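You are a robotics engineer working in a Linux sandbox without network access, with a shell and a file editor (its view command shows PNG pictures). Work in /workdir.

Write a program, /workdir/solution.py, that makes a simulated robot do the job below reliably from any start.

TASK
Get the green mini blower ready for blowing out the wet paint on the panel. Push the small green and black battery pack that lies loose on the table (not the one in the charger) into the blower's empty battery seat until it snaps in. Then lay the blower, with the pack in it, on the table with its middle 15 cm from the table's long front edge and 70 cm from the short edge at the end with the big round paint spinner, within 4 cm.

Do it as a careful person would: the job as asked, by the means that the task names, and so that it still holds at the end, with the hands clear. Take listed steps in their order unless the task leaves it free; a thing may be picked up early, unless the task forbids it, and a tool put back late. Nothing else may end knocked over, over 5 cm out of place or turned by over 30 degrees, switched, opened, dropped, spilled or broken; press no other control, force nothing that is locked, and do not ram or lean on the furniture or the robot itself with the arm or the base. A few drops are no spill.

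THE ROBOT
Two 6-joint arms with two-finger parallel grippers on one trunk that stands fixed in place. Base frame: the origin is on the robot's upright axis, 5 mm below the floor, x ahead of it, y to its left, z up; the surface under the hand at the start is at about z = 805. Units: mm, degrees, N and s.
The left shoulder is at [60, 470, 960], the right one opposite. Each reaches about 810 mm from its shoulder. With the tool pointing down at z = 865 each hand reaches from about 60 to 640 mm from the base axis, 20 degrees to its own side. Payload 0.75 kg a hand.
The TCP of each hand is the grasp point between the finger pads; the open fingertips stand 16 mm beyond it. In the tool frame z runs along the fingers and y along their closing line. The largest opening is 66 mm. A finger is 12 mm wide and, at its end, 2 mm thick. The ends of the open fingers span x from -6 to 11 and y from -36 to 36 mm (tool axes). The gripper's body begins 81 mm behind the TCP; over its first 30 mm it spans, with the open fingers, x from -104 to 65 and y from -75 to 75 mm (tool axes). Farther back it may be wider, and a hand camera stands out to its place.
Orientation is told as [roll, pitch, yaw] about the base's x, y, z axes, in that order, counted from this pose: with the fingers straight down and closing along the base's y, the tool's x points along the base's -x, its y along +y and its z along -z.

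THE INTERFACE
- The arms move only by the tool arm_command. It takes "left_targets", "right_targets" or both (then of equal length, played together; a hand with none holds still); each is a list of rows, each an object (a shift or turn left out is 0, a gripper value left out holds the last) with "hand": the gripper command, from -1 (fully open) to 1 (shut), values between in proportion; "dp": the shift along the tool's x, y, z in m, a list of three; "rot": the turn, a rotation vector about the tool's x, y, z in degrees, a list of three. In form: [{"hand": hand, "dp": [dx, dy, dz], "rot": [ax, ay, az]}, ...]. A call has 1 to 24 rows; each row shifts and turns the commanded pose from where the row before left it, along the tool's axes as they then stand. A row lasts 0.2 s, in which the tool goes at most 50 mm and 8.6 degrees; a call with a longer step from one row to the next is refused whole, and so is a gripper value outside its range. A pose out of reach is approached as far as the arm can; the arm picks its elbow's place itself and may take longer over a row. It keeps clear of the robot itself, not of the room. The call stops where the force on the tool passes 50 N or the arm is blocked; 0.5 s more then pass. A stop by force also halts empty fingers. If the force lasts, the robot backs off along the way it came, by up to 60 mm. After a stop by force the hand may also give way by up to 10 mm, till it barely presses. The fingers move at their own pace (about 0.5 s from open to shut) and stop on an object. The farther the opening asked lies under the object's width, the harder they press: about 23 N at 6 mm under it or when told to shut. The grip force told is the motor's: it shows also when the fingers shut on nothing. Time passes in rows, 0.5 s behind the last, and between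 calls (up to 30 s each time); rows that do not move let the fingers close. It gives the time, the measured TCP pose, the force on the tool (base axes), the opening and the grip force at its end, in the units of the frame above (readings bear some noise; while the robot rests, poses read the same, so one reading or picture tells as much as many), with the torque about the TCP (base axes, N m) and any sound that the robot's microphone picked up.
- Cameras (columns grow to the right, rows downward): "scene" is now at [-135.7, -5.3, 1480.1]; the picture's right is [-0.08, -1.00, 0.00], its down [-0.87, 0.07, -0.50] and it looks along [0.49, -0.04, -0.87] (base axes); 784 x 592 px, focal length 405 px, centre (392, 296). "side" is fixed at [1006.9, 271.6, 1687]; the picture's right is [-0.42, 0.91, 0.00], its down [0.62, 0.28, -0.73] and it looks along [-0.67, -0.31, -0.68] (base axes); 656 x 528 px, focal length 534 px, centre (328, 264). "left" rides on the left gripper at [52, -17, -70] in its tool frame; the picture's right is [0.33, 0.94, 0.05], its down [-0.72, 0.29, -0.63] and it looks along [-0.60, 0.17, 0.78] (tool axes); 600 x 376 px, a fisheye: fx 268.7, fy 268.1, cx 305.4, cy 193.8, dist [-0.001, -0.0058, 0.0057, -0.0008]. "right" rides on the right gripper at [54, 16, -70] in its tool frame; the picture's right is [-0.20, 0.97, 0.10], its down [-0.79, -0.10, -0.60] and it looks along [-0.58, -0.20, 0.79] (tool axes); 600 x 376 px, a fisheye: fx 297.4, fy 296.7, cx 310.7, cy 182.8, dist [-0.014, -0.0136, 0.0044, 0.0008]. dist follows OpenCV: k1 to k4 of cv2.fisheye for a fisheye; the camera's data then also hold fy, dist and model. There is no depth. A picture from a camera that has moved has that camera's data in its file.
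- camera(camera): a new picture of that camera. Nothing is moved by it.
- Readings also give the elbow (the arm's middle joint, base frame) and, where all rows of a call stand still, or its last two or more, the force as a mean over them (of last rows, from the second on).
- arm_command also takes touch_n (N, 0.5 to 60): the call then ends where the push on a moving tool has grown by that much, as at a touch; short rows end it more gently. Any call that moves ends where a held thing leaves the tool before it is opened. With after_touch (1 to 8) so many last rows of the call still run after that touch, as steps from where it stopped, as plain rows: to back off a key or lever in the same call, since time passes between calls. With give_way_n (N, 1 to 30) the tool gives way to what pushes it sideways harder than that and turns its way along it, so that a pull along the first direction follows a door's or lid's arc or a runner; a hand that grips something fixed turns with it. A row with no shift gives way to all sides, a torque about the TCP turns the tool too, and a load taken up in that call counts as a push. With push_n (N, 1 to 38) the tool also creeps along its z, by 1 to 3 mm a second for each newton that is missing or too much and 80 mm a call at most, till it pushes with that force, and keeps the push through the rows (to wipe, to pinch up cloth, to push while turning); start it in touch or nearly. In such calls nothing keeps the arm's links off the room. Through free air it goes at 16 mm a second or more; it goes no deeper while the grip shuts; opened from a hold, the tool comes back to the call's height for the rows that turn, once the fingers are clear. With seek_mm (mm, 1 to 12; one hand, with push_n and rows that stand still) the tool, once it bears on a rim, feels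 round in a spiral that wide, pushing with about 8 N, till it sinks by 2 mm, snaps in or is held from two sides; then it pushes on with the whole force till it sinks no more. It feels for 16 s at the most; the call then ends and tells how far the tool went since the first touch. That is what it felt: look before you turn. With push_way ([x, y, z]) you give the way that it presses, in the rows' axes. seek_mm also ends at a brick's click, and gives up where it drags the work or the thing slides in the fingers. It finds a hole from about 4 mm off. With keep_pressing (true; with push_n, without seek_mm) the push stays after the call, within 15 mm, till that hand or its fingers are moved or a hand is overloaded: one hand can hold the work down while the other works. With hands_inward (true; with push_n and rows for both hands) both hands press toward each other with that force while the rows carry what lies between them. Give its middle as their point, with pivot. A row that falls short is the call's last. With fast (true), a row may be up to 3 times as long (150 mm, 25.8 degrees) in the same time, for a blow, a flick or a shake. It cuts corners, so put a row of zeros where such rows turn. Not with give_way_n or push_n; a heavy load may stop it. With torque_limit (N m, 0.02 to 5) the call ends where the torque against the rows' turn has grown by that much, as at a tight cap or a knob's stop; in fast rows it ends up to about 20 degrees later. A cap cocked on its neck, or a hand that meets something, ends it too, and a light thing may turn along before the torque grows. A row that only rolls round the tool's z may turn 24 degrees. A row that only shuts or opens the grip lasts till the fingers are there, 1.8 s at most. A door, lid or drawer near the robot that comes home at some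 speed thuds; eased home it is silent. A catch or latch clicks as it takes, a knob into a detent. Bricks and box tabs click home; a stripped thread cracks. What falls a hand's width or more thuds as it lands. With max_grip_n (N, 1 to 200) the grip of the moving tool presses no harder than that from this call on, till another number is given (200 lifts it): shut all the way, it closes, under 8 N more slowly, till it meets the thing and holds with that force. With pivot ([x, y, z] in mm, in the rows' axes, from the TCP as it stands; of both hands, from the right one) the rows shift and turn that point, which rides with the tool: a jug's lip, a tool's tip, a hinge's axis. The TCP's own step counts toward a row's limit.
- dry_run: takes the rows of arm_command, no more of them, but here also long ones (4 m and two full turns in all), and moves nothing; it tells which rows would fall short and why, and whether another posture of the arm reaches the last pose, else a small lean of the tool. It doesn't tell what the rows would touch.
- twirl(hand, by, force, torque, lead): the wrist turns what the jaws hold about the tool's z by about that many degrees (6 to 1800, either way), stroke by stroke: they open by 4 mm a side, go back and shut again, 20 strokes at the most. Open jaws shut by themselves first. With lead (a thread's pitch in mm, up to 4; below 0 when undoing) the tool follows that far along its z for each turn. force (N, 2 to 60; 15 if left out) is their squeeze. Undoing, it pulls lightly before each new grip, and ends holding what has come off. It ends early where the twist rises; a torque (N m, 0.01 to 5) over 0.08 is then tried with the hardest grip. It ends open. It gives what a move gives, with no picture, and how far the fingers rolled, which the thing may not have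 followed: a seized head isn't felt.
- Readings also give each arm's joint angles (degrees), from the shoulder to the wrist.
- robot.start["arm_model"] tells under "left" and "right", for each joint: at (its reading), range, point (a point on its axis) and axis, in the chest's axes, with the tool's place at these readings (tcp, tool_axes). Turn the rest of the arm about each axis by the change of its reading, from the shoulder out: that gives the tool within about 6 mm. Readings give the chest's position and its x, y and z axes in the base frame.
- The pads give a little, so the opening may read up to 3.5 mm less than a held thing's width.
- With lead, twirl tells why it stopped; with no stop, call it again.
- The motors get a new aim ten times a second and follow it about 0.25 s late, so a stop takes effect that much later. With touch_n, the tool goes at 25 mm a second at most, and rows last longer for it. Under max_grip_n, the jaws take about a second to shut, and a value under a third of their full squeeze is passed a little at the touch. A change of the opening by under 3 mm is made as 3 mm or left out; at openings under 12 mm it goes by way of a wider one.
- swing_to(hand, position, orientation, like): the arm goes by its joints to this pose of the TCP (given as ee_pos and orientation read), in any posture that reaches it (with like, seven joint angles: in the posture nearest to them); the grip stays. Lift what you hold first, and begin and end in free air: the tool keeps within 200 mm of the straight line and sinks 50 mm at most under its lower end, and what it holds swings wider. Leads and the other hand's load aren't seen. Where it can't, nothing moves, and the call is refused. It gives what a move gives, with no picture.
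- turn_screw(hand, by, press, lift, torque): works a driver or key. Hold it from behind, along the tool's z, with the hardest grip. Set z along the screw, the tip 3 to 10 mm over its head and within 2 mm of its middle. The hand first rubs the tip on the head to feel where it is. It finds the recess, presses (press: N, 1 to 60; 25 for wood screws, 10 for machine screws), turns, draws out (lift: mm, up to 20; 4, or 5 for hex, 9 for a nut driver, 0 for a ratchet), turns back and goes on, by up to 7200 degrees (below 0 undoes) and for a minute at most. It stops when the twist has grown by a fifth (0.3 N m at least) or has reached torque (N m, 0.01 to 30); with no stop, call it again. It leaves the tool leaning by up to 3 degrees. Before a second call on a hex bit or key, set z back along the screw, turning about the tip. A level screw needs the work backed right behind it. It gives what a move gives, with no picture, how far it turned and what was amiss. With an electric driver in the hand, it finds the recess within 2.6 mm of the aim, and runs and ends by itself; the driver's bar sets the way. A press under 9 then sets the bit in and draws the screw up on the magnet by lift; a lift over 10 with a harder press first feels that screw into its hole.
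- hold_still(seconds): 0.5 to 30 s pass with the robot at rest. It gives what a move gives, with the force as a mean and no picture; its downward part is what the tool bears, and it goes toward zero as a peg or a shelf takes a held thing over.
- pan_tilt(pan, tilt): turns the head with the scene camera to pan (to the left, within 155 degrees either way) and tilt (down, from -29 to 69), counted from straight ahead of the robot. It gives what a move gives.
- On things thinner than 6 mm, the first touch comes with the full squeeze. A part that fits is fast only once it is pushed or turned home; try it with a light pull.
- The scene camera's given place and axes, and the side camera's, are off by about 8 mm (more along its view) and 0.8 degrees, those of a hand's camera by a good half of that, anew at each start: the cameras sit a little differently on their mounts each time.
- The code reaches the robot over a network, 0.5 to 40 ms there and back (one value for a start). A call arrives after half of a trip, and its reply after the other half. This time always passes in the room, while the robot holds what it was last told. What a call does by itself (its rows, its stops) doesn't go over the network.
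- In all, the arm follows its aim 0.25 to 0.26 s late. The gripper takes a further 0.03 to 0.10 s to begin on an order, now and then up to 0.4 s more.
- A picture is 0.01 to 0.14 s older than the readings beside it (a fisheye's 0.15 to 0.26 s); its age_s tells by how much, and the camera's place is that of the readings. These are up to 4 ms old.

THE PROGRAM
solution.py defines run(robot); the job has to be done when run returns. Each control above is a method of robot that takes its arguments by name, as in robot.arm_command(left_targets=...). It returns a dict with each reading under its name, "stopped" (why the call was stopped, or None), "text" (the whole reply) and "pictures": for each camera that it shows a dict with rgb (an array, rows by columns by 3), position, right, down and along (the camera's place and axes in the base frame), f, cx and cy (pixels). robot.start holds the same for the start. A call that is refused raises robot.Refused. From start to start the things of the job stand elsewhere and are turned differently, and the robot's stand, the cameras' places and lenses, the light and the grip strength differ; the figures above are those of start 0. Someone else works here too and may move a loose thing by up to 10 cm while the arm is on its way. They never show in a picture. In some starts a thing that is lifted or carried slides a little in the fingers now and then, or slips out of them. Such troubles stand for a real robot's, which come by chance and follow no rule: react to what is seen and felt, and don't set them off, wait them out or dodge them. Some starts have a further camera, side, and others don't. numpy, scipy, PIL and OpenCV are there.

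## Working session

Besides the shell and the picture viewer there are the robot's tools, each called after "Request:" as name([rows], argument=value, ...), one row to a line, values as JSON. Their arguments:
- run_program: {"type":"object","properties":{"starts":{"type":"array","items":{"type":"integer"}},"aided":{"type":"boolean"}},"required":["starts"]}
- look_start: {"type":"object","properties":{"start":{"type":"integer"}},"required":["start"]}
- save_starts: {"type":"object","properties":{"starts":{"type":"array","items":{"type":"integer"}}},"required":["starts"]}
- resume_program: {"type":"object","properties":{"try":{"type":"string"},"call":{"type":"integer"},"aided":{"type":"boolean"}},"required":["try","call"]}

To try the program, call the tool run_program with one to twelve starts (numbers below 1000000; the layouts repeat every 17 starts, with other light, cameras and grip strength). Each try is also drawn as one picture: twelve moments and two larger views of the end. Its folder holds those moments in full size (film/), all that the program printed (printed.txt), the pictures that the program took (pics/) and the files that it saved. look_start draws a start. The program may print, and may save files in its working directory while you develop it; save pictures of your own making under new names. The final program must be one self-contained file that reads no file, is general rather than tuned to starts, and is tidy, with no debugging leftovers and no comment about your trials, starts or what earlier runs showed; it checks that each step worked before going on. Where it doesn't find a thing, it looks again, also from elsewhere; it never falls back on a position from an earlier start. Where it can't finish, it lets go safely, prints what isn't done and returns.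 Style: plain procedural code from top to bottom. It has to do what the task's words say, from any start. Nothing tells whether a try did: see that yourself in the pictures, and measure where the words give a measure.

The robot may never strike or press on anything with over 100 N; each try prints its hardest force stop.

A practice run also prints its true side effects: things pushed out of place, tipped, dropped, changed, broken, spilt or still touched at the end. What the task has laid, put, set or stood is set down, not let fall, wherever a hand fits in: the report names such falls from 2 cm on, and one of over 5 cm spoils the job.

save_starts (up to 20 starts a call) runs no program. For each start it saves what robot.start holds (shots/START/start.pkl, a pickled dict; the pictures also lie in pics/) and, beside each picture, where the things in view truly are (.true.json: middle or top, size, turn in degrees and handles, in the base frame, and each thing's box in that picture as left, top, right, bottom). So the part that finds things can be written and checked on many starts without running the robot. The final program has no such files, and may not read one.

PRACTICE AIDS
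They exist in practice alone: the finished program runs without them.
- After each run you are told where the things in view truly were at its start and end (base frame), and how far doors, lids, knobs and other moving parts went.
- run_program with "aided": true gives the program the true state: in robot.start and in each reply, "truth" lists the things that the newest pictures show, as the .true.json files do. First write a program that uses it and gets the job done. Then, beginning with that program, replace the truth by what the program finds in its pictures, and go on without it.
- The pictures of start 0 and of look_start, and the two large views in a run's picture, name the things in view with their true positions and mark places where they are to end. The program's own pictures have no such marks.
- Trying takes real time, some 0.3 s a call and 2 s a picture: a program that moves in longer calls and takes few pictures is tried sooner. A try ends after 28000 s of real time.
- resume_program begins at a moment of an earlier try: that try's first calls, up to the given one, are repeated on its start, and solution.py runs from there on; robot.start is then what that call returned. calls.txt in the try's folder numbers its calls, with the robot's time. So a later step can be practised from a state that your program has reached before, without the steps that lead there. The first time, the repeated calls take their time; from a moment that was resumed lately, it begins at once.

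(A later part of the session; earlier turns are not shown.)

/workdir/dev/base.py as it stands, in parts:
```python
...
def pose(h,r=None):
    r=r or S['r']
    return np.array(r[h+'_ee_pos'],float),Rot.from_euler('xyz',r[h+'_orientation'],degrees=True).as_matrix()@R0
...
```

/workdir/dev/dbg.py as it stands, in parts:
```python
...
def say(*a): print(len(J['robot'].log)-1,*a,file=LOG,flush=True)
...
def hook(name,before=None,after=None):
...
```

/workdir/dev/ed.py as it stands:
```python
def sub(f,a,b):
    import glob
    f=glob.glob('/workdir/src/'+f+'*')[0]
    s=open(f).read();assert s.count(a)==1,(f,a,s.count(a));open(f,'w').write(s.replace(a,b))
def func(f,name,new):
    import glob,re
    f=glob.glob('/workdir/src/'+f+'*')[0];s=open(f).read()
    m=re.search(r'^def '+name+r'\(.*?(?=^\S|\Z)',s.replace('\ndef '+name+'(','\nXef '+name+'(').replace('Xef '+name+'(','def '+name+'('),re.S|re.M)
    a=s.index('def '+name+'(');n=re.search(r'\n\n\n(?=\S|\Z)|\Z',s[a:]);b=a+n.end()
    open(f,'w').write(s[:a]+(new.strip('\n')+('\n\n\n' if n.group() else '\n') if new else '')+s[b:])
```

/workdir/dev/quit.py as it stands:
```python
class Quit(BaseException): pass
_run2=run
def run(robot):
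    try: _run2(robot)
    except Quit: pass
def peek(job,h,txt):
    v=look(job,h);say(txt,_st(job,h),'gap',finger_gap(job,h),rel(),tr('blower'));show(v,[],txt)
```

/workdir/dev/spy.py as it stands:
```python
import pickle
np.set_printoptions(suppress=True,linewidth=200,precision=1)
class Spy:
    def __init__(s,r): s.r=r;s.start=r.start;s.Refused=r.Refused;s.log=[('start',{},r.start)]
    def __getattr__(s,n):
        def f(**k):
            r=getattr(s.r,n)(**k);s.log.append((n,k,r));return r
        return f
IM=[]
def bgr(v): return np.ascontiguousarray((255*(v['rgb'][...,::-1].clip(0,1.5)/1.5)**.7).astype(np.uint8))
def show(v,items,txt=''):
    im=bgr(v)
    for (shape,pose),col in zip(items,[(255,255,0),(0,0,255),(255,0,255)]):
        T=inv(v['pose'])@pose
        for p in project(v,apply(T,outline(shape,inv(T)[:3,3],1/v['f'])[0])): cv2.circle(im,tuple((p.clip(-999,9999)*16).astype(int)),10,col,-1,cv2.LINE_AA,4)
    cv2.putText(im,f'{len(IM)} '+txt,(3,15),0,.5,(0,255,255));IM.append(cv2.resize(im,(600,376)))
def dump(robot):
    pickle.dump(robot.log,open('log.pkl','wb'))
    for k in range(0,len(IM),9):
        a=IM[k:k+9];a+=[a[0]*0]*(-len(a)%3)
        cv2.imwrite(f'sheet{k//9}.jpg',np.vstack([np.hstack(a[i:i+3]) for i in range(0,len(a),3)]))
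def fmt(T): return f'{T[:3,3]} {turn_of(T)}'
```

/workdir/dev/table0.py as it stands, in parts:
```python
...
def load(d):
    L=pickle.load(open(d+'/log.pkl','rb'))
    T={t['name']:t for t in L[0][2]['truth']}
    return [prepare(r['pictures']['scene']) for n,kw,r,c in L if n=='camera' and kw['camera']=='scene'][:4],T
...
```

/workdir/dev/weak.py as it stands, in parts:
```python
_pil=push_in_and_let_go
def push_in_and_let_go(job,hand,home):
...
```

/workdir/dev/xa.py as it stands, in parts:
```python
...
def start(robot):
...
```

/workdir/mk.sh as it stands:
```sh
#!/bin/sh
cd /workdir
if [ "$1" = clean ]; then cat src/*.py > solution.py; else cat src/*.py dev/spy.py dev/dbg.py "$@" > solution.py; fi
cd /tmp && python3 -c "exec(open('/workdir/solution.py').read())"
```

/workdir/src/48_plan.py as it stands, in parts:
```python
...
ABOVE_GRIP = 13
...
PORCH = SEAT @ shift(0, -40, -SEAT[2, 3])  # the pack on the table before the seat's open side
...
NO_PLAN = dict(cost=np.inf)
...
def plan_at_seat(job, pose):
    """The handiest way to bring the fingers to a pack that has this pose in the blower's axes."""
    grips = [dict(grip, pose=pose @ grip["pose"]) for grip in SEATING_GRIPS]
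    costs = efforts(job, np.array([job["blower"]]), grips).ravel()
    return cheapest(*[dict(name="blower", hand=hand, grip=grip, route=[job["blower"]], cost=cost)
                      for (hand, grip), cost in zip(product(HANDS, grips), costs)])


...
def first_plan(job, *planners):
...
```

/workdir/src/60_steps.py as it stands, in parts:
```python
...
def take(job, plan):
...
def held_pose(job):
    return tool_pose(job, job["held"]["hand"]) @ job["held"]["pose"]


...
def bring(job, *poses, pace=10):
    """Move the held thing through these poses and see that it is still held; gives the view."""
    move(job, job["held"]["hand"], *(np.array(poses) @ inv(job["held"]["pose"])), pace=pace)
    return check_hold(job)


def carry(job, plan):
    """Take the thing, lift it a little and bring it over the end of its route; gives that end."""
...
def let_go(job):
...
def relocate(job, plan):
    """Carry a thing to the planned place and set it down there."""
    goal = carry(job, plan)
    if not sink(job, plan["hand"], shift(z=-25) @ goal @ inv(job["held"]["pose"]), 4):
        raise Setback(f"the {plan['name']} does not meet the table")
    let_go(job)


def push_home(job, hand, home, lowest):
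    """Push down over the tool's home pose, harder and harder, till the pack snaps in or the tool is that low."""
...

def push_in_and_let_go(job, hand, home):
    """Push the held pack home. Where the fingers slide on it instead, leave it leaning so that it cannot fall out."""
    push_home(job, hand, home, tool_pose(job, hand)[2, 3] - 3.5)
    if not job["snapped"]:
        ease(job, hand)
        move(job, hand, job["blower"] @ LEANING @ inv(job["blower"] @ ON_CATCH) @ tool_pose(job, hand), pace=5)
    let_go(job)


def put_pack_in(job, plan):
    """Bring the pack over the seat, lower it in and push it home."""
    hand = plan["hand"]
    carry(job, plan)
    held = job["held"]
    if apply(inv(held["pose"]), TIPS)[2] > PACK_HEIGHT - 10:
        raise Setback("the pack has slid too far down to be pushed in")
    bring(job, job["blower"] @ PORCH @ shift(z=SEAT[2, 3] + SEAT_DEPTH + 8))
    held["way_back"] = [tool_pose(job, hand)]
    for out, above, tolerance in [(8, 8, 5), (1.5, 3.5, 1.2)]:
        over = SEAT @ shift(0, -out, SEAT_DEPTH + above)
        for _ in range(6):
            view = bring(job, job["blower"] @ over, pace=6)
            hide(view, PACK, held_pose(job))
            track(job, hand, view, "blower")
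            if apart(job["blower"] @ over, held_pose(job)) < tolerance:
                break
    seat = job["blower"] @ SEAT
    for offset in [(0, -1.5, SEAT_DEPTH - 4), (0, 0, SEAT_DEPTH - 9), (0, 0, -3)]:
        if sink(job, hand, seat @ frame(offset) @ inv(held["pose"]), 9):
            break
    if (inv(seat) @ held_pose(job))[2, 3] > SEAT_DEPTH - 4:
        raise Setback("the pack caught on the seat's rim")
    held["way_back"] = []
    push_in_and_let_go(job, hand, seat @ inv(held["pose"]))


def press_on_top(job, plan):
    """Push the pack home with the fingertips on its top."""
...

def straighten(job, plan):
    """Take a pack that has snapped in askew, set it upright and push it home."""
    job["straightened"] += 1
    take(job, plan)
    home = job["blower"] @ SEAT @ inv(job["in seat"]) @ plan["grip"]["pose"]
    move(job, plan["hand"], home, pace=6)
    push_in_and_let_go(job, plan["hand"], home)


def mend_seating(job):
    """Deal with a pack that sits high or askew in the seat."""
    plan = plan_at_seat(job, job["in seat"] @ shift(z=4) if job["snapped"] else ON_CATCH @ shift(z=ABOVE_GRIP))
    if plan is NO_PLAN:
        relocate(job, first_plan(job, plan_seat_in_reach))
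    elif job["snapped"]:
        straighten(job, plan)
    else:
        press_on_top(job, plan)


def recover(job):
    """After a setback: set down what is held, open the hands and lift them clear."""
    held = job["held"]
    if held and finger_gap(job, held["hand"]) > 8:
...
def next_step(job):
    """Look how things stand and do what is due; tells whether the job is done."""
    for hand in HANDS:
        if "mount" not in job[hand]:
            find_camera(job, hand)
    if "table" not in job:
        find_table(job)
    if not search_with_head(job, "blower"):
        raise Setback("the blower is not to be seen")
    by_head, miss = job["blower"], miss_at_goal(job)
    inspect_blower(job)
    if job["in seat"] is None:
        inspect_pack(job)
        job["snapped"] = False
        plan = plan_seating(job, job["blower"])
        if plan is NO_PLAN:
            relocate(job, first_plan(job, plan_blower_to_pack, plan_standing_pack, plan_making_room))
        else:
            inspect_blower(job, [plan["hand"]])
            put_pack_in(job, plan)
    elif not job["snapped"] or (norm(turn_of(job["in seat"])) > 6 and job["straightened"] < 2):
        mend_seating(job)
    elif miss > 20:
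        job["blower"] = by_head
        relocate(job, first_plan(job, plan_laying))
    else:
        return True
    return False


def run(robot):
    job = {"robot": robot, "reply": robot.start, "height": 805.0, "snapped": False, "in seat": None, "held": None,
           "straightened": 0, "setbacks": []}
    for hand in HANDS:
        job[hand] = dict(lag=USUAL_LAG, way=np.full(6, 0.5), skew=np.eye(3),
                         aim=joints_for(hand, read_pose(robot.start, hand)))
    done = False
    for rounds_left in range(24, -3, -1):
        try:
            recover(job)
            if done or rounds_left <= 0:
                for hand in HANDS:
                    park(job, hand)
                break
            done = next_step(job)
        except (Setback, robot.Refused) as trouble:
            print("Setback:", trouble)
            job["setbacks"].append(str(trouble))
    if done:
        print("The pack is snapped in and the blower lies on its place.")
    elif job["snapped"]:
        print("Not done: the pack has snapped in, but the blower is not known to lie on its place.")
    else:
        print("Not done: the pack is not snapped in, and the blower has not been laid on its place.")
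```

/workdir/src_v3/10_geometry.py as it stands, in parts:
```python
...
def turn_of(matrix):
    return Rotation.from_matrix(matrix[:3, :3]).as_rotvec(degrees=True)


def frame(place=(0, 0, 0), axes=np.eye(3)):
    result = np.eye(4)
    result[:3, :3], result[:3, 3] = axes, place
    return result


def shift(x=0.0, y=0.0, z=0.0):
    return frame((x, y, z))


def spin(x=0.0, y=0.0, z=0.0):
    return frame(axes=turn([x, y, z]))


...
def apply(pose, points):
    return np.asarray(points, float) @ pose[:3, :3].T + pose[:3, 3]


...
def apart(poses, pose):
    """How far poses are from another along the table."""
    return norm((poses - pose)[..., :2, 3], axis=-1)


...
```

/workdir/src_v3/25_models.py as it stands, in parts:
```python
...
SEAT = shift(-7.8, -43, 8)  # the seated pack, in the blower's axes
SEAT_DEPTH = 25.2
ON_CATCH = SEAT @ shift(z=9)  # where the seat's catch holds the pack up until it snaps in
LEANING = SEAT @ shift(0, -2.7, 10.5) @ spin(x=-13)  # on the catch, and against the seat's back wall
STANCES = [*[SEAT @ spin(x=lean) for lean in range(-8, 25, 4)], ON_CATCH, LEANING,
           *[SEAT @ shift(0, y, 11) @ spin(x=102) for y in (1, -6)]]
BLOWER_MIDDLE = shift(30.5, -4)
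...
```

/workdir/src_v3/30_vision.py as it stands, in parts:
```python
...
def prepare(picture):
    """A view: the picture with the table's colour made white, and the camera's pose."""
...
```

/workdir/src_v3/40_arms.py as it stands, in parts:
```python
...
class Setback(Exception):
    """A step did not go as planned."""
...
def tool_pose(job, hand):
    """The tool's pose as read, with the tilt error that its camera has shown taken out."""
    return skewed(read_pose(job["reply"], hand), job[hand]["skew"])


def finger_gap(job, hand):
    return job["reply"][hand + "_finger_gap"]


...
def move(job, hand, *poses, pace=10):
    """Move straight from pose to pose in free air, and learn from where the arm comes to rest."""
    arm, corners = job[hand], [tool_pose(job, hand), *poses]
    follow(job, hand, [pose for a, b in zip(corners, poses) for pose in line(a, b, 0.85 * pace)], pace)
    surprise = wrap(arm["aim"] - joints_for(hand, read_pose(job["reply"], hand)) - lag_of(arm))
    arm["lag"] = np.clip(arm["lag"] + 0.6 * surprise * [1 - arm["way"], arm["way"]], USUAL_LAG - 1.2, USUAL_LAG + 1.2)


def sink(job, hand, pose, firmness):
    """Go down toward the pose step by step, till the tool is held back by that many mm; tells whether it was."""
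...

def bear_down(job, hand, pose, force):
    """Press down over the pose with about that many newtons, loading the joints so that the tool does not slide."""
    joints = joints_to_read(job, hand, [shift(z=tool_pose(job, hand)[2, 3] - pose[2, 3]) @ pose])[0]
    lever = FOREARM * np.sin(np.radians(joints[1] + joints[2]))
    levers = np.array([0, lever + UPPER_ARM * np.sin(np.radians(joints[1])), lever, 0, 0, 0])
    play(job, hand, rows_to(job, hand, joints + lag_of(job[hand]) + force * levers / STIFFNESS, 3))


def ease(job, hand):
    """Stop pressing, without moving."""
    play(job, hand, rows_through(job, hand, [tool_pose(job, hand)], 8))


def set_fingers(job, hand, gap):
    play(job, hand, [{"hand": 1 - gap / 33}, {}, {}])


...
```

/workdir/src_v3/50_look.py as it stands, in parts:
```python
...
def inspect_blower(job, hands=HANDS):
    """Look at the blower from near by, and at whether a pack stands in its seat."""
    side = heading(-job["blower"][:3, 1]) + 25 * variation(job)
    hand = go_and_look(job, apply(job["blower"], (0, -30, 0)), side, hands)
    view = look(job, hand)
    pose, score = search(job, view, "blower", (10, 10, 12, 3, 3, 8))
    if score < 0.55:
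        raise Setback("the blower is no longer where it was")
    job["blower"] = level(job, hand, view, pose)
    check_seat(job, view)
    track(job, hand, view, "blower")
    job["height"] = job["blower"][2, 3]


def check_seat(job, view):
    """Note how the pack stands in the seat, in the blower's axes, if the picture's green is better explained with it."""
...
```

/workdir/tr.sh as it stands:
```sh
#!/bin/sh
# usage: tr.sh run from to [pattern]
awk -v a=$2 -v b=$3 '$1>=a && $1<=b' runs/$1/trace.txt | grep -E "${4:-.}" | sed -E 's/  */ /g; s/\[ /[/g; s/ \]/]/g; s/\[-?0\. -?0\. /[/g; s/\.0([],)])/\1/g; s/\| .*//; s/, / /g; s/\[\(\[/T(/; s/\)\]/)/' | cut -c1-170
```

```bash
cd /workdir && cat dev/pics.py dev/t5.py dev/lib.py | head -120; python3 dev/pics.py 024_start41 199 226 254 220
```

```text
exec(open('/workdir/dev/lib.py').read())
ims=[];L=None
for a in sys.argv[1:]:
    if '_' in a: L=pickle.load(open(f'/workdir/runs/{a}/log.pkl','rb'));continue
    i=int(a)
    while L[i][0]!='camera': i-=1
    v=prepare(list(L[i][2]['pictures'].values())[0]);im=cv2.resize(bgr(v),(600,376));cv2.putText(im,str(i),(3,15),0,.5,(0,255,255));ims.append(im)
sheet(ims,3 if len(ims)!=4 and len(ims)>2 else 2,'/workdir/m1.png')
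exec(open('/workdir/dev/lib.py').read())
ST=[*[SEAT@spin(x=l) for l in range(-8,25,4)],SEAT@shift(z=10),SEAT @ shift(0, -3, 10.5) @ spin(x=-14),*[SEAT@shift(0,y,11)@spin(x=102) for y in(1,-6)]]
def rel(T):
    T={t['name']:t for t in T};b,p=T.get('mini blower'),T.get('battery pack')
    if not(b and p): return np.array([999,0,0]),0
    B=frame(b['centre'])@spin(z=b['yaw'])@shift(-30.5,4,-30.5)
    return (apply(inv(B@SEAT),p['centre'])-[0,0,21]).round(),p['tilt']
rows=[];IM=[];IM2=[]
for f in sorted(glob.glob('data/0*.pkl')):
    for d in pickle.load(open(f,'rb')):
        view=prepare(d['pic']);view['pose']=d['pose'];view['free']=np.float32(d['free']);B=d['blower']
        eye=apply(inv(B),view['pose'][:3,3])
        points=apply(SEAT,np.random.default_rng(0).uniform((-25,-45,0),(25,18,55),(5000,3)))
        shown=shades_shown(view,apply(B,points));empty=shades_seen(BLOWER,eye,points);F=[]
        for (i,st),a in product(enumerate(ST),(-2,0,2)):
            drawn=shades_seen(BLOWER+placed(PACK,shift(a)@st),eye,points);k=((drawn==GREEN)!=(empty==GREEN))&(shown!=MIXED)&(empty!=MIXED)
            g=2*int(((shown==GREEN)==(drawn==GREEN))[k].sum())-int(k.sum());F.append((g,round(g/(k.sum()+60),2),i))
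        if (d['run'][4:],d['call']) in[('start22',183),('start30',346),('start14',214),('start24',183)]:
            IM.append(draw(view,[(PACK,B@SEAT)],4,40));v2=dict(view,rgb=np.dstack([greens(view)]*3).astype(np.float32));IM2.append(draw(v2,[(PACK,B@SEAT),(BLOWER,B)],4,40))
        m,t=rel(d['truth']);e=eye-apply(SEAT,(0,0,30))
        rows.append((norm(m)<35,t,d['run'][2:],d['call'],m,'view %d %d'%(np.degrees(np.arccos(unit(e)[2])),wrap(heading(e)+90)),*max(F)))
E=sorted([r for r in rows if not r[0]],key=lambda r:-r[7]);print(len(E))
for r in E[:9]: print(*r)
print([(r[7],r[8]) for r in rows if r[0] and r[1]>50])
S=sorted([r for r in rows if r[0] and r[1]<50],key=lambda r:r[7]);print(len(S))
for r in S[:3]+S[10:16]: print(*r)
print(set((r[1],r[-1]*4-8) for r in S))

sheet(IM+IM2,4)
import glob,pickle,json,time,sys
for f in sorted(glob.glob('/workdir/src/*.py')): exec(compile(open(f).read(),f,'exec'))
np.set_printoptions(suppress=True,linewidth=200,precision=2)
def rtool(r,h): return frame(r[h+'_ee_pos'],Rotation.from_euler('xyz',r[h+'_orientation'],degrees=True).as_matrix()@np.diag([-1.,1,-1]))
def bgr(v): return np.ascontiguousarray((255*(v['rgb'][...,::-1].clip(0,1.5)/1.5)**.7).astype(np.uint8))
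def draw(v,items,sc=2,half=None,txt=''):
    U=[]
    for shape,pose in items:
        T=inv(v['pose'])@pose;U.append(project(v,apply(T,outline(shape,inv(T)[:3,3],1/v['f'])[0])))
    im=bgr(v);im[v['free']<1]=im[v['free']<1]//2+np.uint8([60,0,60])
    if half is None: c=np.array(im.shape[1::-1])//2;hx,hy=c
    else: c=((U[0].min(0)+U[0].max(0))/2).astype(int);hx,hy=(half,half) if np.isscalar(half) else half
    M=np.array([[sc,0,-(c[0]-hx)*sc],[0,sc,-(c[1]-hy)*sc]],float)
    im=cv2.warpAffine(im,M,(int(2*hx*sc),int(2*hy*sc)),flags=cv2.INTER_CUBIC)
    for uv,col in zip(U,[(255,255,0),(0,0,255),(255,0,255)]):
        for p in uv: cv2.circle(im,tuple(((M@[*p,1])*16).astype(int)),16,col,-1,cv2.LINE_AA,4)
    cv2.putText(im,txt,(3,15),0,.5,(0,255,255))
    return im
def sheet(ims,n,out='m1.png'):
    ims=list(ims)
    while len(ims)%n: ims.append(ims[0]*0)
    cv2.imwrite(out,np.vstack([np.hstack(ims[i:i+n]) for i in range(0,len(ims),n)]))
def truth(i):
    T={}
    for f in glob.glob(f'/workdir/shots/{i}/pics/*.true.json'):
        for t in json.load(open(f))['things']: T[t['name']]=t
    return T
def true_poses(T):
    b=T['mini blower'];p=T['battery pack'];t=T['pouring table front'];z=t['top'][2]
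    return (shift(*b['centre'][:2],z)@spin(z=b['yaw'])@shift(-30.5,4),shift(*p['centre'][:2],z)@spin(z=p['yaw']),shift(*t['top'])@spin(z=t['yaw']+90)@shift(-125.5,920.8))

def load_view(d):
    view=prepare(d['pic']);view['pose']=d['pose'].copy();view['free']=np.float32(d['free'])
    import copy
    return dict(copy.deepcopy(d['job']),reply=d['reply']),view
def fmt(T): return f'{T[:3,3].round(1)} {turn_of(T).round(1)}' if T is not None else None
```

View /workdir/m1.png

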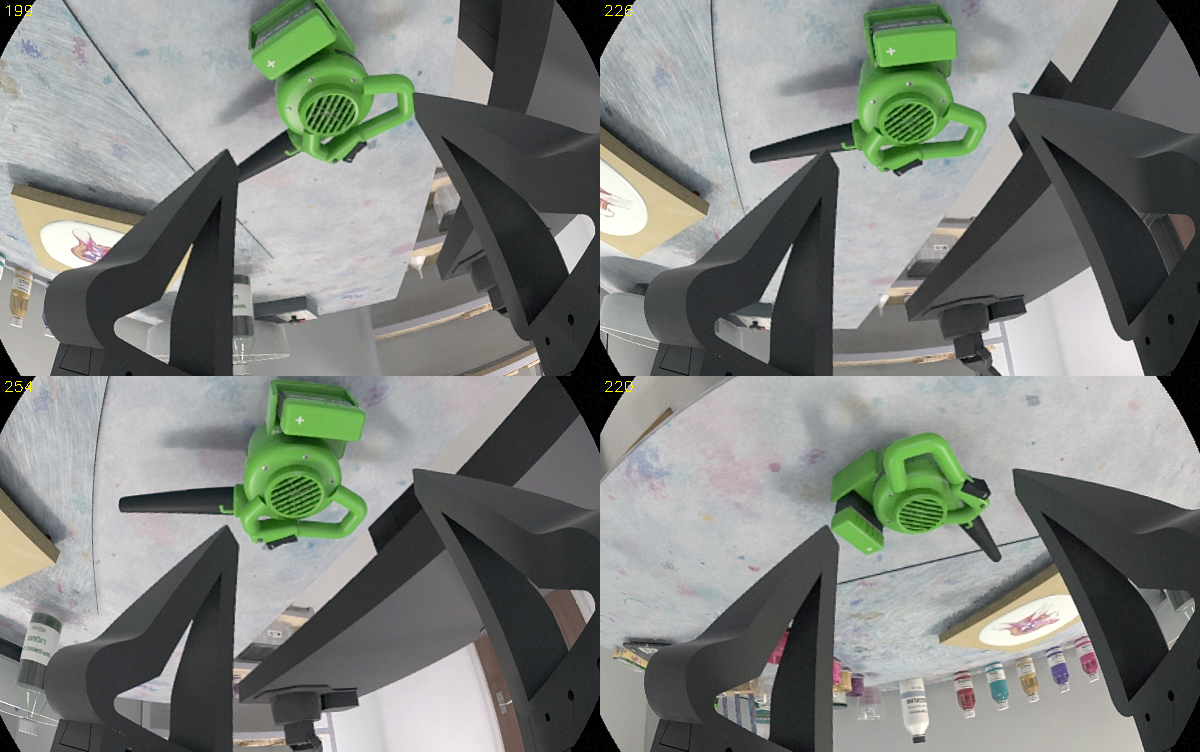

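```bash
cd /workdir && ./tr.sh 024_start42 180 245 'TAKE|SETB|HEARD| seat|sink|bear|press|let_go|straigh|weak' | cut -c1-150; python3 dev/pics.py 024_start42 204 241 280 024_start39 186; cat dev/collect.py dev/collect2.py; ls data
```

```text
182 sink True tips-seat [4.3 1.7 38.1] z 857.6 F [2.5 2.8 16.9] short 11.7
183 weak gap 41.5 10.4
184 bear 10 tips-seat [1.1 0.5 37.2] z 856.7 F [-0.2 -0.2 10.2]
185 bear 13 tips-seat [0.4 0.3 36.4] z 855.9 F [0.7 -0.6 12.5]
186 bear 16 tips-seat [-0.7 -0.6 34.4] z 853.9 F [1.6 0.3 13.5]
187 bear 19 tips-seat [-2. -0.9 29.9] z 849.4 F [5.2 4.1 14.4]
190 let_go
204 seat votes 711/1017 [0. -2.7 10.5] [-13. 0. 0.] TRUE mid [-0. 1. 8.] tilt 8
204 press_on_top
219 sink True tips-seat [1.3 0. 52.1] z 871.5 F [4 3.4 13.2] short 18.3
220 bear 10 tips-seat [0.8 -0.7 51.8] z 871.2 F [-1.4 -4.2 10]
221 bear 13 tips-seat [0.5 -1.5 50.9] z 870.3 F [3.3 1.8 14.1]
222 bear 16 tips-seat [0.4 -1.8 50.8] z 870.1 F [7.6 3.9 18.5]
223 bear 19 tips-seat [0.4 -1.9 50.6] z 869.9 F [-0.3 -0.5 17.2]
224 bear 22 tips-seat [-0. -2.2 49.8] z 869.1 F [7 4.8 23.8]
225 bear 25 tips-seat [-0. -2.2 49.8] z 869.1 F [0 -1.8 21.7]
226 bear 28 tips-seat [-0. -2.3 49.3] z 868.6 F [7.9 6.3 26]
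227 bear 31 tips-seat [-0. -2.3 49.3] z 868.6 F [2.2 1.1 26.4]
228 HEARD snap
228 bear 34 tips-seat [-3.5 -3.7 43.1] z 862.4 F [4 2.7 24.5]
241 seat votes 112/350 [0.] [4. 0. 0.] TRUE mid [-0. -2. 0.] tilt 7
241 TAKE blower right width 49 lean 30 roll -0 cost 6.0 [352.2 -121.6 795.8] [19.] -> [373.8 152.4 795.8] [-2.1]
"""collect.py RUN... : replay runs and save the views given to check_seat."""
import sys,pickle,os,numpy as np
os.makedirs('/workdir/data',exist_ok=True)
for run_ in sys.argv[1:]:
    L=pickle.load(open(f'/workdir/runs/{run_}/log.pkl','rb'))
    src=open(f'/workdir/runs/{run_}/solution.py').read().split('import pickle\n')[0]
    G={};exec(src,G);D=[]
    class Stop(BaseException): pass
    class Fake:
        start=L[0][2];i=0
        class Refused(Exception): pass
        def __getattr__(s,name):
            def f(**k):
                s.i+=1
                if s.i>=len(L) or L[s.i][0]!=name or s.i>last: raise Stop
                return L[s.i][2]
            return f
    last=max([int(l.split()[0]) for l in open(f'/workdir/runs/{run_}/trace.txt') if l.split()[1:2]==['seat']][:16])
    R=Fake();c=G['check_seat'];G['print']=lambda *a:None
    def cs(job,view):
        D.append(dict(run=run_,call=R.i,pic=list(L[R.i][2]['pictures'].values())[0],pose=view['pose'].copy(),free=view['free']>0,blower=job['blower'].copy(),truth=L[R.i][2].get('truth'),snapped=job['snapped']));return c(job,view)
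    G['check_seat']=cs
    try: G['run'](R)
    except Stop: pass
    pickle.dump(D,open(f'/workdir/data/{run_}.pkl','wb'));print(run_,len(D),R.i,last)
"""collect2.py RUN FROM : replay a run and save (job, view) at each search / track / check_hold."""
import sys,pickle,os,copy,numpy as np
run_=sys.argv[1];first=int(sys.argv[2]);last=int(sys.argv[3]) if len(sys.argv)>3 else 9999
L=pickle.load(open(f'/workdir/runs/{run_}/log.pkl','rb'))
src=open(f'/workdir/runs/{run_}/solution.py').read().split('import pickle\n')[0]
G={};exec(src,G);D=[]
class Stop(BaseException): pass
class Fake:
    start=L[0][2];i=0
    class Refused(Exception): pass
    def __getattr__(s,name):
        def f(**k):
            s.i+=1
            if s.i>=len(L) or L[s.i][0]!=name or s.i>last: raise Stop
            return L[s.i][2]
        return f
R=Fake();G['print']=lambda *a:None
def keep(kind,job,view,**k):
    if R.i>=first: D.append(dict(k,kind=kind,run=run_,call=R.i,pic=list(L[R.i][2]['pictures'].values())[0],pose=view['pose'].copy(),free=view['free']>0,truth=L[R.i][2].get('truth'),job=copy.deepcopy({a:b for a,b in job.items() if a not in('robot','head views','reply')}),reply={a:b for a,b in job['reply'].items() if a!='pictures'}))
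s,t=G['search'],G['track']
G['search']=lambda job,view,name,doubt:(keep('search',job,view,name=name,doubt=doubt),s(job,view,name,doubt))[1]
G['track']=lambda job,hand,view,name:(keep('track',job,view,name=name,hand=hand),t(job,hand,view,name))[1]
try: G['run'](R)
except Stop: pass
pickle.dump(D,open(f'/workdir/data/v_{run_}.pkl','wb'));print(run_,len(D),R.i)
012_start14.pkl
016_start14.pkl
016_start17.pkl
016_start18.pkl
016_start19.pkl
016_start21.pkl
016_start22.pkl
016_start23.pkl
016_start24.pkl
016_start25.pkl
016_start26.pkl
016_start28.pkl
016_start30.pkl
v_016_start14.pkl
v_016_start18.pkl
v_016_start19.pkl
v_016_start22.pkl
v_016_start25.pkl
```

View /workdir/m1.png

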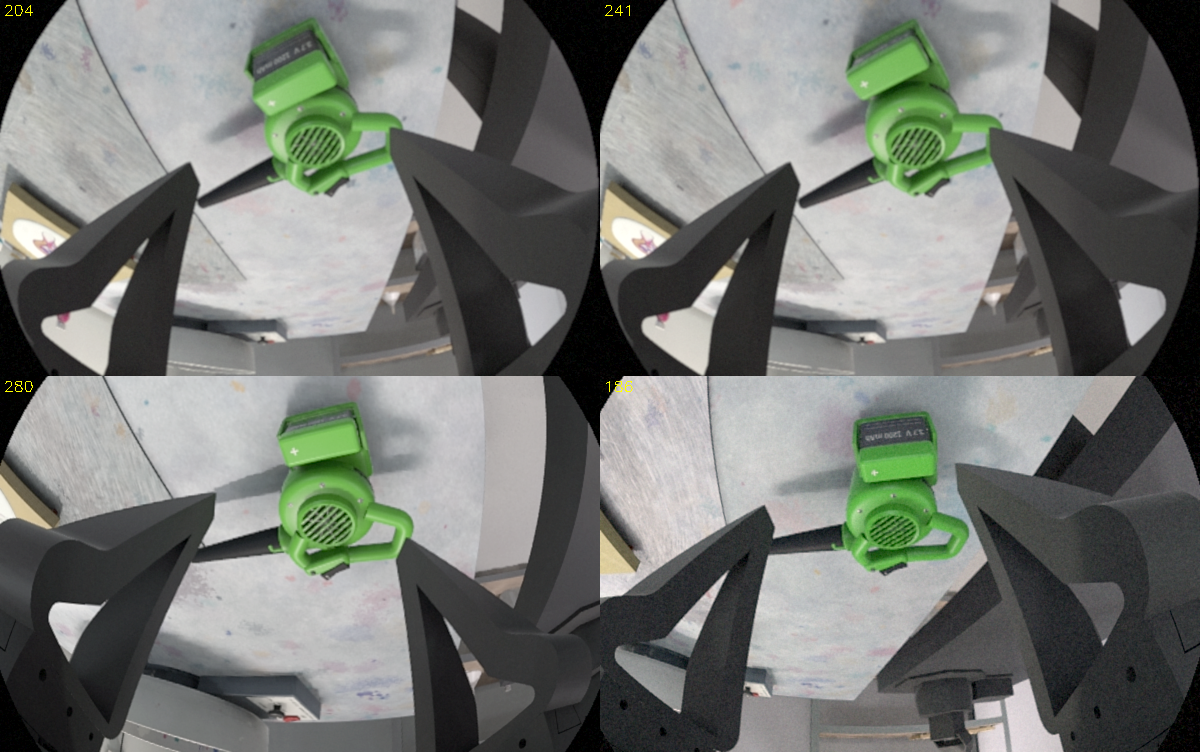

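```bash
cd /workdir && python3 - <<'E'
exec(open('dev/ed.py').read())
sub('25','''LEANING = SEAT @ shift(0, -2.7, 10.5) @ spin(x=-13)  # on the catch, and against the seat's back wall
STANCES = [*[SEAT @ spin(x=lean) for lean in range(-8, 25, 4)], ON_CATCH, LEANING,
           *[SEAT @ shift(0, y, 11) @ spin(x=102) for y in (1, -6)]]''',
'''LEANING = ON_CATCH @ shift(0, -2.7, 1.5) @ spin(x=-13)  # on the catch, and against the seat's back wall
# How a pack may sit in the seat: down, on the catch, or toppled half out of it.
STANCES = [*[SEAT @ spin(x=lean) for lean in range(-8, 25, 4)],
           *[ON_CATCH @ shift(y=lean / 5) @ spin(x=lean) for lean in range(-12, 21, 4)],
           *[SEAT @ shift(0, y, 11) @ spin(x=102) for y in (1, -6)]]''')
E
python3 dev/collect.py 024_start34 024_start35 024_start39 024_start40 024_start41 024_start42 023_start19 2>&1 | tail -7
cat > dev/t7.py <<'E'
exec(open('/workdir/dev/lib.py').read())
def rel(T):
    T={t['name']:t for t in T};b,p=T.get('mini blower'),T.get('battery pack')
    if not(b and p): return np.array([999,0,0]),0
    B=frame(b['centre'])@spin(z=b['yaw'])@shift(-30.5,4,-30.5)
    return (apply(inv(B@SEAT),p['centre'])-[0,0,21]).round(),p['tilt']
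rows=[];_b=best_of
def best_of(f):
    global BEST
    BEST=_b(f);return BEST
for f in sorted(glob.glob('data/0*.pkl')):
    for d in pickle.load(open(f,'rb')):
        view=prepare(d['pic']);view['pose']=d['pose'];view['free']=np.float32(d['free']);job=dict(blower=d['blower'],snapped=False)
        check_seat(job,view);m,t=rel(d['truth']);S=inv(SEAT)@BEST[0]
        rows.append((norm(m)<35 and t<50,d['run'][1:],d['call'],m,t,job['in seat'] is not None,BEST[1],BEST[2],round(S[2,3]),round(turn_of(S)[0])))
E=sorted([r for r in rows if not r[0]],key=lambda r:-(r[6]-12-r[7]/5));print(len(E))
for r in E[:8]: print(*r)
S=sorted([r for r in rows if r[0]],key=lambda r:r[6]-12-r[7]/5);print(len(S),sum(r[5] for r in S))
for r in S[:14]+[r for r in S if r[1][:2] in('23','24') and r[1]!='24_start41']: print(*r)
E
python3 dev/t7.py
```

```text
024_start34 3 136 223
024_start35 7 250 249
024_start39 4 148 225
024_start40 3 120 213
024_start41 5 194 505
024_start42 6 187 280
023_start19 10 317 316
103
False 16_start19 142 [  2. -19. -14.] 104 False 1593 1655 11 102
False 16_start19 204 [  2. -26. -16.] 101 False 1000 1012 11 102
False 16_start19 183 [  2. -26. -16.] 101 False 969 987 11 102
False 16_start19 249 [  2. -26. -16.] 101 False 960 1008 11 102
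False 16_start19 343 [  2. -27. -16.] 101 False 947 985 11 102
False 16_start19 322 [  2. -27. -16.] 101 False 903 951 11 102
False 16_start19 423 [  1. -26. -16.] 101 False 911 1009 11 102
False 16_start19 270 [  2. -26. -16.] 101 False 893 959 11 102
67 56
True 12_start14 164 [-1. -4.  0.] 11 False 0 0 0 12
True 12_start14 257 [-1. -3.  0.] 11 False 0 0 0 12
True 12_start14 272 [-1. -3.  0.] 11 False 0 0 0 12
True 12_start14 289 [-1. -3.  0.] 11 False 0 0 0 12
True 12_start14 304 [-1. -3.  0.] 11 False 0 0 0 12
True 12_start14 323 [-1. -3.  0.] 11 False 0 0 0 12
True 12_start14 341 [-1. -3.  0.] 11 False 0 0 0 12
True 12_start14 360 [-1. -3.  0.] 11 False 0 0 0 12
True 12_start14 375 [-1. -3.  0.] 11 False 0 0 0 12
True 12_start14 390 [-1. -3.  0.] 11 False 0 0 0 12
True 12_start14 409 [-1. -3.  0.] 11 False 0 0 0 12
True 16_start30 346 [-0. -2. -0.] 1 True 61 141 0 4
True 16_start22 183 [-1.  0. -0.] 0 True 182 302 0 0
True 12_start14 214 [-1. -3.  0.] 11 True 256 484 0 8
True 24_start35 249 [-0. -2. -0.] 0 True 359 359 0 4
True 23_start19 316 [-0. -0.  0.] 0 True 423 423 0 4
True 24_start35 169 [-0. -1. -0.] 0 True 549 551 0 4
True 24_start35 207 [ 0. -1. -0.] 0 True 563 563 0 4
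True 23_start19 274 [ 0. -0.  0.] 0 True 625 627 0 4
True 24_start35 137 [-0.  1.  4.] 12 True 967 967 0 -8
True 23_start19 237 [-0.  1.  8.] 9 True 1211 1249 9 -8
```

```bash
cd /workdir && sed -i "s/^\( *\)s.i+=1$/\1s.i+=1\n\1while s.i<len(L) and 'max_grip_n' in L[s.i][1]: s.i+=1/" dev/collect.py dev/collect2.py && python3 dev/collect.py 024_start34 024_start39 024_start40 024_start41 024_start42 2>&1 | tail -7; mv data/012_start14.pkl data/x012_start14.pkl; sed -i 's/E=sorted(\[r for r in rows if not r\[0\]\]/E=sorted([r for r in rows if not r[0] and r[-1]<50]/' dev/t7.py; python3 dev/t7.py
```

```text
024_start34 6 224 223
024_start39 7 226 225
024_start40 3 120 213
024_start41 16 506 505
024_start42 6 187 280
86
False 16_start19 21 [215. 288.  -8.] 0 False 5 9 9 20
False 16_start19 72 [ -86. -188.   -8.] 0 False 1 3 0 24
False 16_start14 79 [-29. -81.  -8.] 0 False 0 0 0 20
False 16_start18 22 [ 188. -163.   -8.] 0 False 0 0 9 16
False 16_start18 61 [ 180. -119.   -8.] 0 False 0 0 0 24
False 16_start21 64 [   3. -101.   -8.] 0 False 0 0 0 20
False 16_start22 22 [120. 178.  -8.] 0 False 0 0 0 24
False 16_start22 71 [-53. -81.  -8.] 0 False 0 0 0 20
72 72
True 16_start30 346 [-0. -2. -0.] 1 True 61 141 0 4
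True 24_start41 381 [-1. -2.  8.] 9 True 78 214 9 12
True 24_start41 466 [-1. -2.  8.] 9 True 87 223 9 12
True 24_start41 437 [-1. -2.  8.] 9 True 110 188 9 16
True 24_start41 353 [-1. -2.  8.] 9 True 109 175 9 16
True 24_start41 282 [-0. -2.  8.] 9 True 132 216 9 12
True 24_start41 254 [-0. -2.  8.] 9 True 168 278 9 12
True 16_start22 183 [-1.  0. -0.] 0 True 182 302 0 0
True 24_start41 199 [-0. -2.  8.] 9 True 211 247 9 12
True 24_start41 226 [-0. -2.  8.] 9 True 212 244 9 12
True 24_start41 408 [-1. -2.  8.] 9 True 221 243 9 12
True 24_start41 505 [-0. -2.  8.] 9 True 232 250 9 12
True 24_start41 324 [-1. -2.  8.] 9 True 240 262 9 12
True 16_start28 214 [-1. -1.  0.] 0 True 256 262 0 4
True 24_start34 223 [-0. -1.  0.] 0 True 380 504 0 0
True 24_start35 249 [-0. -2. -0.] 0 True 359 359 0 4
True 24_start39 225 [-1. -2.  0.] 1 True 382 382 0 4
True 23_start19 316 [-0. -0.  0.] 0 True 423 423 0 4
True 24_start34 178 [ 0. -0.  0.] 0 True 472 572 0 0
True 24_start35 169 [-0. -1. -0.] 0 True 549 551 0 4
True 24_start35 207 [ 0. -1. -0.] 0 True 563 563 0 4
True 23_start19 274 [ 0. -0.  0.] 0 True 625 627 0 4
True 24_start39 186 [-1.  0.  0.] 7 True 752 882 0 -4
True 24_start35 137 [-0.  1.  4.] 12 True 967 967 0 -8
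True 24_start34 141 [-0.  3.  8.] 9 True 981 983 9 -8
True 24_start39 153 [0. 0. 2.] 13 True 1002 1006 0 -8
True 23_start19 237 [-0.  1.  8.] 9 True 1211 1249 9 -8
```

```bash
cd /workdir && python3 - <<'E'
exec(open('dev/ed.py').read())
func('60','push_in_and_let_go','''
def push_in_and_let_go(job, hand, home):
    """Push the held pack home. Where the fingers slide on it instead, leave it leaning so that it cannot fall out."""
    push_home(job, hand, home, tool_pose(job, hand)[2, 3] - 3.5)
    if not job["snapped"]:
        ease(job, hand)
        move(job, hand, job["blower"] @ LEANING @ inv(job["blower"] @ ON_CATCH) @ over(job, hand, home), pace=5)
    let_go(job)
''')
func('60','straighten','''
def straighten(job, plan):
    """Take a pack that sits askew in the seat, set it upright and push it home."""
    take(job, plan)
    hand, home = plan["hand"], job["blower"] @ SEAT @ inv(job["in seat"]) @ plan["grip"]["pose"]
    move(job, hand, over(job, hand, home), pace=6)
    sink(job, hand, shift(z=-3) @ home, 9)
    push_in_and_let_go(job, hand, home)
''')
func('60','mend_seating','''
def mend_seating(job):
    """Deal with a pack that sits high or askew in the seat; pressing on its top is not tried twice running."""
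    by_top = not job["snapped"] and turn_of(job["in seat"])[0] < 6 and job["mendings"] % 2 == 0
    plan = plan_at_seat(job, ON_CATCH @ shift(0, 1.5, ABOVE_GRIP) if by_top else job["in seat"] @ shift(z=2))
    if plan is NO_PLAN:
        relocate(job, first_plan(job, plan_seat_in_reach))
        return
    if by_top:
        press_on_top(job, plan)
    else:
        straighten(job, plan)
    job["mendings"] += 1
''')
sub('60','job["straightened"] < 2','job["mendings"] < 3')
sub('60','"straightened": 0','"mendings": 0')
sub('60','''        over = SEAT @ shift(0, -out, SEAT_DEPTH + above)
        for _ in range(6):
            view = bring(job, job["blower"] @ over, pace=6)''','''        station = SEAT @ shift(0, -out, SEAT_DEPTH + above)
        for _ in range(6):
            view = bring(job, job["blower"] @ station, pace=6)''')
sub('60','apart(job["blower"] @ over, held_pose(job))','apart(job["blower"] @ station, held_pose(job))')
sub('40','''def bear_down(job, hand, pose, force):''','''def over(job, hand, pose):
    """The pose, but at the height that the tool has now."""
    return shift(z=tool_pose(job, hand)[2, 3] - pose[2, 3]) @ pose


def bear_down(job, hand, pose, force):''')
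sub('40','[shift(z=tool_pose(job, hand)[2, 3] - pose[2, 3]) @ pose])[0]','[over(job, hand, pose)])[0]')
sub('50','apply(job["blower"], (0, -30, 0))','apply(job["blower"], (-4, -38, 0))')
E
cat > dev/x4.py <<'E'
def FIRST(job):
    h='right';seat=job['blower']@SEAT
    ease(job,h);peek(job,h,'eased')
    set_fingers(job,h,58);peek(job,h,'open');say(job['reply'][h+'_grip_force'])
    set_fingers(job,h,finger_gap(job,h)-0.3);peek(job,h,'limp');say(job['reply'][h+'_grip_force'])
    for k in range(3):
        move(job,h,shift(z=5)@tool_pose(job,h),pace=5);peek(job,h,'lifted')
    set_fingers(job,h,58);peek(job,h,'open')
    raise Quit
E
sed -i 's/straightened/mendings/' dev/st.py; ./mk.sh dev/st.py dev/quit.py dev/x4.py
```

```text
(no output)
```

Request:
resume_program(try="021_start19", call=166, aided=true)

```text
start 19: the program ran to its end; ended at 266 s after 16 calls; force stops 0; side effects: blower is still touched; blower/battery is still touched; picture: runs/025_start19/film.png
truly, at the start (base frame, mm): mini blower middle [282.0, 44.0, 837.0], turned -134.0 degrees; pouring table front top [325.0, -62.0, 807.0], turned -89.0 degrees; blower impeller middle [306.0, 63.0, 862.0], turned to -0.0 degrees (shut 0.0, open 360.0); blower switch middle [332.0, 32.0, 861.0], turned to 8.0 degrees (shut 8.0, open -8.0); battery pack middle [338.0, -256.0, 828.0], turned -107.0 degrees; crimson paint pot middle [563.0, -389.0, 831.0], turned -29.0 degrees; crimson paint lid middle [563.0, -389.0, 812.0], turned -29.0 degrees
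truly, at the end (base frame, mm): mini blower middle [352.0, -106.0, 843.0], turned 19.0 degrees; pouring table front top [325.0, -62.0, 807.0], turned -89.0 degrees; battery pack middle [328.0, -155.0, 858.0], turned 19.0 degrees; blower impeller middle [321.0, -107.0, 866.0], turned to -0.0 degrees (shut 0.0, open 360.0); blower switch middle [312.0, -69.0, 857.0], turned to 8.0 degrees (shut 8.0, open -8.0); crimson paint pot middle [563.0, -389.0, 831.0], turned -29.0 degrees; crimson paint lid middle [563.0, -389.0, 812.0], turned -29.0 degrees; thin white paint pot middle [660.0, -387.0, 833.0], turned 41.0 degrees; thin white paint lid middle [660.0, -387.0, 812.0], turned 41.0 degrees
truly, parts that move: blower impeller turns from 0 (shut) to 360 (open) degrees: -0 at the start, -0 to -0 on the way, -0 at the end; blower switch turns from 8 (shut) to -8 (open) degrees: 8 at the start, 8 to 8 on the way, 8 at the end
```

```bash
cd /workdir && r=$(ls runs | tail -1); ./tr.sh $r 0 400
```

```text
2 eased tips-seat [-3.2 -0.6 23.6] z 851.5 F [-2.4 -2.8 5.7] gap 39.0 TRUE mid [-0. 1. 8.] tilt 2 T(352 -108 837] 19 0)
4 open tips-seat [-3.2 -0.6 23.7] z 851.6 F [4.3 6.7 8.1] gap 39.5 TRUE mid [-0. 1. 8.] tilt 2 T(353 -108 837] 18 0)
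4 0.1
6 limp tips-seat [-3.2 -0.5 23.8] z 851.7 F [6.4 8.9 10.5] gap 39.0 TRUE mid [-0. 1. 8.] tilt 2 T(353 -108 837] 18 0)
6 31.0
8 lifted tips-seat [-2.4 0.3 28.3] z 856.2 F [0.9 0.1 -10] gap 39.1 TRUE mid [-1. 2. 12.] tilt 2 T(353 -107 838] 19 3)
10 lifted tips-seat [-1.7 0.6 34.] z 861.9 F [1.3 0.8 -8.9] gap 39.1 TRUE mid [-0. 1. 16.] tilt 2 T(353 -106 840] 19 8)
12 lifted tips-seat [-2.3 0.4 37.4] z 865.3 F [-0.5 -0.4 -10.1] gap 39.1 TRUE mid [16.] tilt 2 T(352 -106 842] 19 11)
14 open tips-seat [-2. 0.6 38.5] z 866.4 F [2.1 1.6 -9.2] gap 40.1 TRUE mid [16.] tilt 2 T(352 -106 843] 19 12)
16 END T(352 -106 843] 19 12) [([328 -155 858] 19 2)] cpu 1
```

```bash
cd /workdir && cat > dev/x4.py <<'E'
def FIRST(job):
    h='right';seat=job['blower']@SEAT
    ease(job,h)
    for k in range(8):
        set_fingers(job,h,0)
        if k<4: move(job,h,shift(z=4)@tool_pose(job,h),pace=5)
        set_fingers(job,h,58);peek(job,h,'open')
        if finger_gap(job,h)>50: break
    raise Quit
E
./mk.sh dev/st.py dev/quit.py dev/x4.py
```

```text
(no output)
```

Request:
resume_program(try="021_start19", call=166, aided=true)

```text
start 19: the program ran to its end; ended at 253 s after 7 calls; force stops 0; side effects: the hand isn't clear of blower/battery; picture: runs/026_start19/film.png
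truly, at the start (base frame, mm): mini blower middle [282.0, 44.0, 837.0], turned -134.0 degrees; pouring table front top [325.0, -62.0, 807.0], turned -89.0 degrees; blower impeller middle [306.0, 63.0, 862.0], turned to -0.0 degrees (shut 0.0, open 360.0); blower switch middle [332.0, 32.0, 861.0], turned to 8.0 degrees (shut 8.0, open -8.0); battery pack middle [338.0, -256.0, 828.0], turned -107.0 degrees; crimson paint pot middle [563.0, -389.0, 831.0], turned -29.0 degrees; crimson paint lid middle [563.0, -389.0, 812.0], turned -29.0 degrees
truly, at the end (base frame, mm): mini blower middle [353.0, -107.0, 837.0], turned 20.0 degrees; pouring table front top [325.0, -62.0, 807.0], turned -89.0 degrees; battery pack middle [329.0, -156.0, 845.0], turned 20.0 degrees; blower impeller middle [323.0, -114.0, 862.0], turned to -0.0 degrees (shut 0.0, open 360.0); blower switch middle [313.0, -75.0, 861.0], turned to 8.0 degrees (shut 8.0, open -8.0); crimson paint pot middle [563.0, -389.0, 831.0], turned -29.0 degrees; crimson paint lid middle [563.0, -389.0, 812.0], turned -29.0 degrees; thin white paint pot middle [660.0, -387.0, 833.0], turned 41.0 degrees; thin white paint lid middle [660.0, -387.0, 812.0], turned 41.0 degrees; white paint cup middle [546.0, -544.0, 857.0], turned -89.0 degrees
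truly, parts that move: blower impeller turns from 0 (shut) to 360 (open) degrees: -0 at the start, -0 to -0 on the way, -0 at the end; blower switch turns from 8 (shut) to -8 (open) degrees: 8 at the start, 8 to 8 on the way, 8 at the end
```

```bash
cd /workdir && r=$(ls runs | tail -1); ./tr.sh $r 0 400
```

```text
5 open tips-seat [-3.8 0.3 28.6] z 856.5 F [1.1 2.1 -7] gap 58.1 TRUE mid [-1. 1. 10.] tilt 0 T(353 -107 837] 20 0)
7 END T(353 -107 837] 20 0) [([329 -156 845] 20 0)] cpu 0
```

```bash
cd /workdir && python3 - <<'E'
exec(open('dev/ed.py').read())
func('60','let_go','''
def let_go(job):
    """Open the fingers and back off; fingers that are caught between the seat's walls are worked out first."""
    hand, opening = job["held"]["hand"], job["held"]["grip"]["opening"]
    ease(job, hand)
    for _ in range(5):
        set_fingers(job, hand, opening)
        if finger_gap(job, hand) > opening - 4:
            break
        set_fingers(job, hand, 0)
        move(job, hand, shift(z=4) @ tool_pose(job, hand), pace=5)
    else:
        raise Setback("the fingers do not open")
    job["held"] = None
    move(job, hand, tool_pose(job, hand) @ shift(z=-38), pace=8)
    set_fingers(job, hand, 66)
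''')
E
cat > dev/x4.py <<'E'
def FIRST(job):
    h='right';say(job['held'] is not None)
    hook('set_fingers',after=lambda r,job,h,g:peek(job,h,'set %d'%g))
    try: let_go(job)
    except Setback: pass
    raise Quit
E
./mk.sh dev/st.py dev/quit.py dev/x4.py
```

```text
(no output)
```

Request:
resume_program(try="021_start19", call=166, aided=true)

```text
start 19: the program ran to its end; ended at 262 s after 13 calls; force stops 0; side effects: none; picture: runs/027_start19/film.png
truly, at the start (base frame, mm): mini blower middle [282.0, 44.0, 837.0], turned -134.0 degrees; pouring table front top [325.0, -62.0, 807.0], turned -89.0 degrees; blower impeller middle [306.0, 63.0, 862.0], turned to -0.0 degrees (shut 0.0, open 360.0); blower switch middle [332.0, 32.0, 861.0], turned to 8.0 degrees (shut 8.0, open -8.0); battery pack middle [338.0, -256.0, 828.0], turned -107.0 degrees; crimson paint pot middle [563.0, -389.0, 831.0], turned -29.0 degrees; crimson paint lid middle [563.0, -389.0, 812.0], turned -29.0 degrees
truly, at the end (base frame, mm): mini blower middle [354.0, -107.0, 837.0], turned 19.0 degrees; pouring table front top [325.0, -62.0, 807.0], turned -89.0 degrees; blower impeller middle [324.0, -113.0, 862.0], turned to -0.0 degrees (shut 0.0, open 360.0); battery pack middle [330.0, -155.0, 845.0], turned 19.0 degrees; blower switch middle [315.0, -75.0, 861.0], turned to 8.0 degrees (shut 8.0, open -8.0); crimson paint pot middle [563.0, -389.0, 831.0], turned -29.0 degrees; crimson paint lid middle [563.0, -389.0, 812.0], turned -29.0 degrees; thin white paint pot middle [660.0, -387.0, 833.0], turned 41.0 degrees; thin white paint lid middle [660.0, -387.0, 812.0], turned 41.0 degrees
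truly, parts that move: blower impeller turns from 0 (shut) to 360 (open) degrees: -0 at the start, -0 to -0 on the way, -0 at the end; blower switch turns from 8 (shut) to -8 (open) degrees: 8 at the start, 8 to 8 on the way, 8 at the end
```

```bash
cd /workdir && r=$(ls runs | tail -1); ./tr.sh $r 0 400
```

```text
0 True
0 let_go
3 set 58 tips-seat [-3.2 -0.6 23.7] z 851.6 F [4.2 6.4 7.7] gap 39.5 TRUE mid [-0. 1. 8.] tilt 2 T(353 -108 837] 18 0)
5 set 0 tips-seat [-3.1 -0.6 23.8] z 851.7 F [7.6 9 10.2] gap 39.0 TRUE mid [-0. 1. 8.] tilt 2 T(353 -108 837] 18 0)
8 set 58 tips-seat [-2.6 0.4 28.2] z 856.1 F [0.9 1.2 -7.8] gap 58.1 TRUE mid [-0. 1. 10.] tilt 0 T(354 -107 837] 19 0)
11 set 66 tips-seat [-1.2 1.5 67.2] z 895.1 F [2.7 3 -5.3] gap 65.9 TRUE mid [-0. 1. 10.] tilt 0 T(354 -107 837] 19 0)
13 END T(354 -107 837] 19 0) [([330 -155 845] 19 0)] cpu 1
```

```bash
cd /workdir && cat > dev/drop.py <<'E'
_ppi=put_pack_in
def put_pack_in(job,plan):
    if J.get('dropped'): return _ppi(job,plan)
    h=plan['hand'];carry(job,plan);J['dropped']=1
    mode=int(abs(job['robot'].start['pictures']['scene']['f'])*1000+abs(job['robot'].start['left_ee_pos'][0])*10)%5;say('MODE',mode)
    S=job['blower']@SEAT
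    if mode<3: bring(job, job["blower"] @ PORCH @ shift(z=SEAT[2, 3] + SEAT_DEPTH + 4))
    if mode==1: bring(job,S@shift(0,-8,SEAT_DEPTH+6))
    if mode==2: bring(job,S@shift(4,-1,SEAT_DEPTH+6))
    if mode==3: bring(job,job['blower']@PORCH@shift(0,-20,14)@spin(x=30))
    if mode==4: bring(job,job['blower']@PORCH@shift(0,-15,14)@spin(x=-30))
    set_fingers(job,h,60);job['held']=None
    raise Setback('test drop')
E
./mk.sh dev/drop.py
```

```text
(no output)
```

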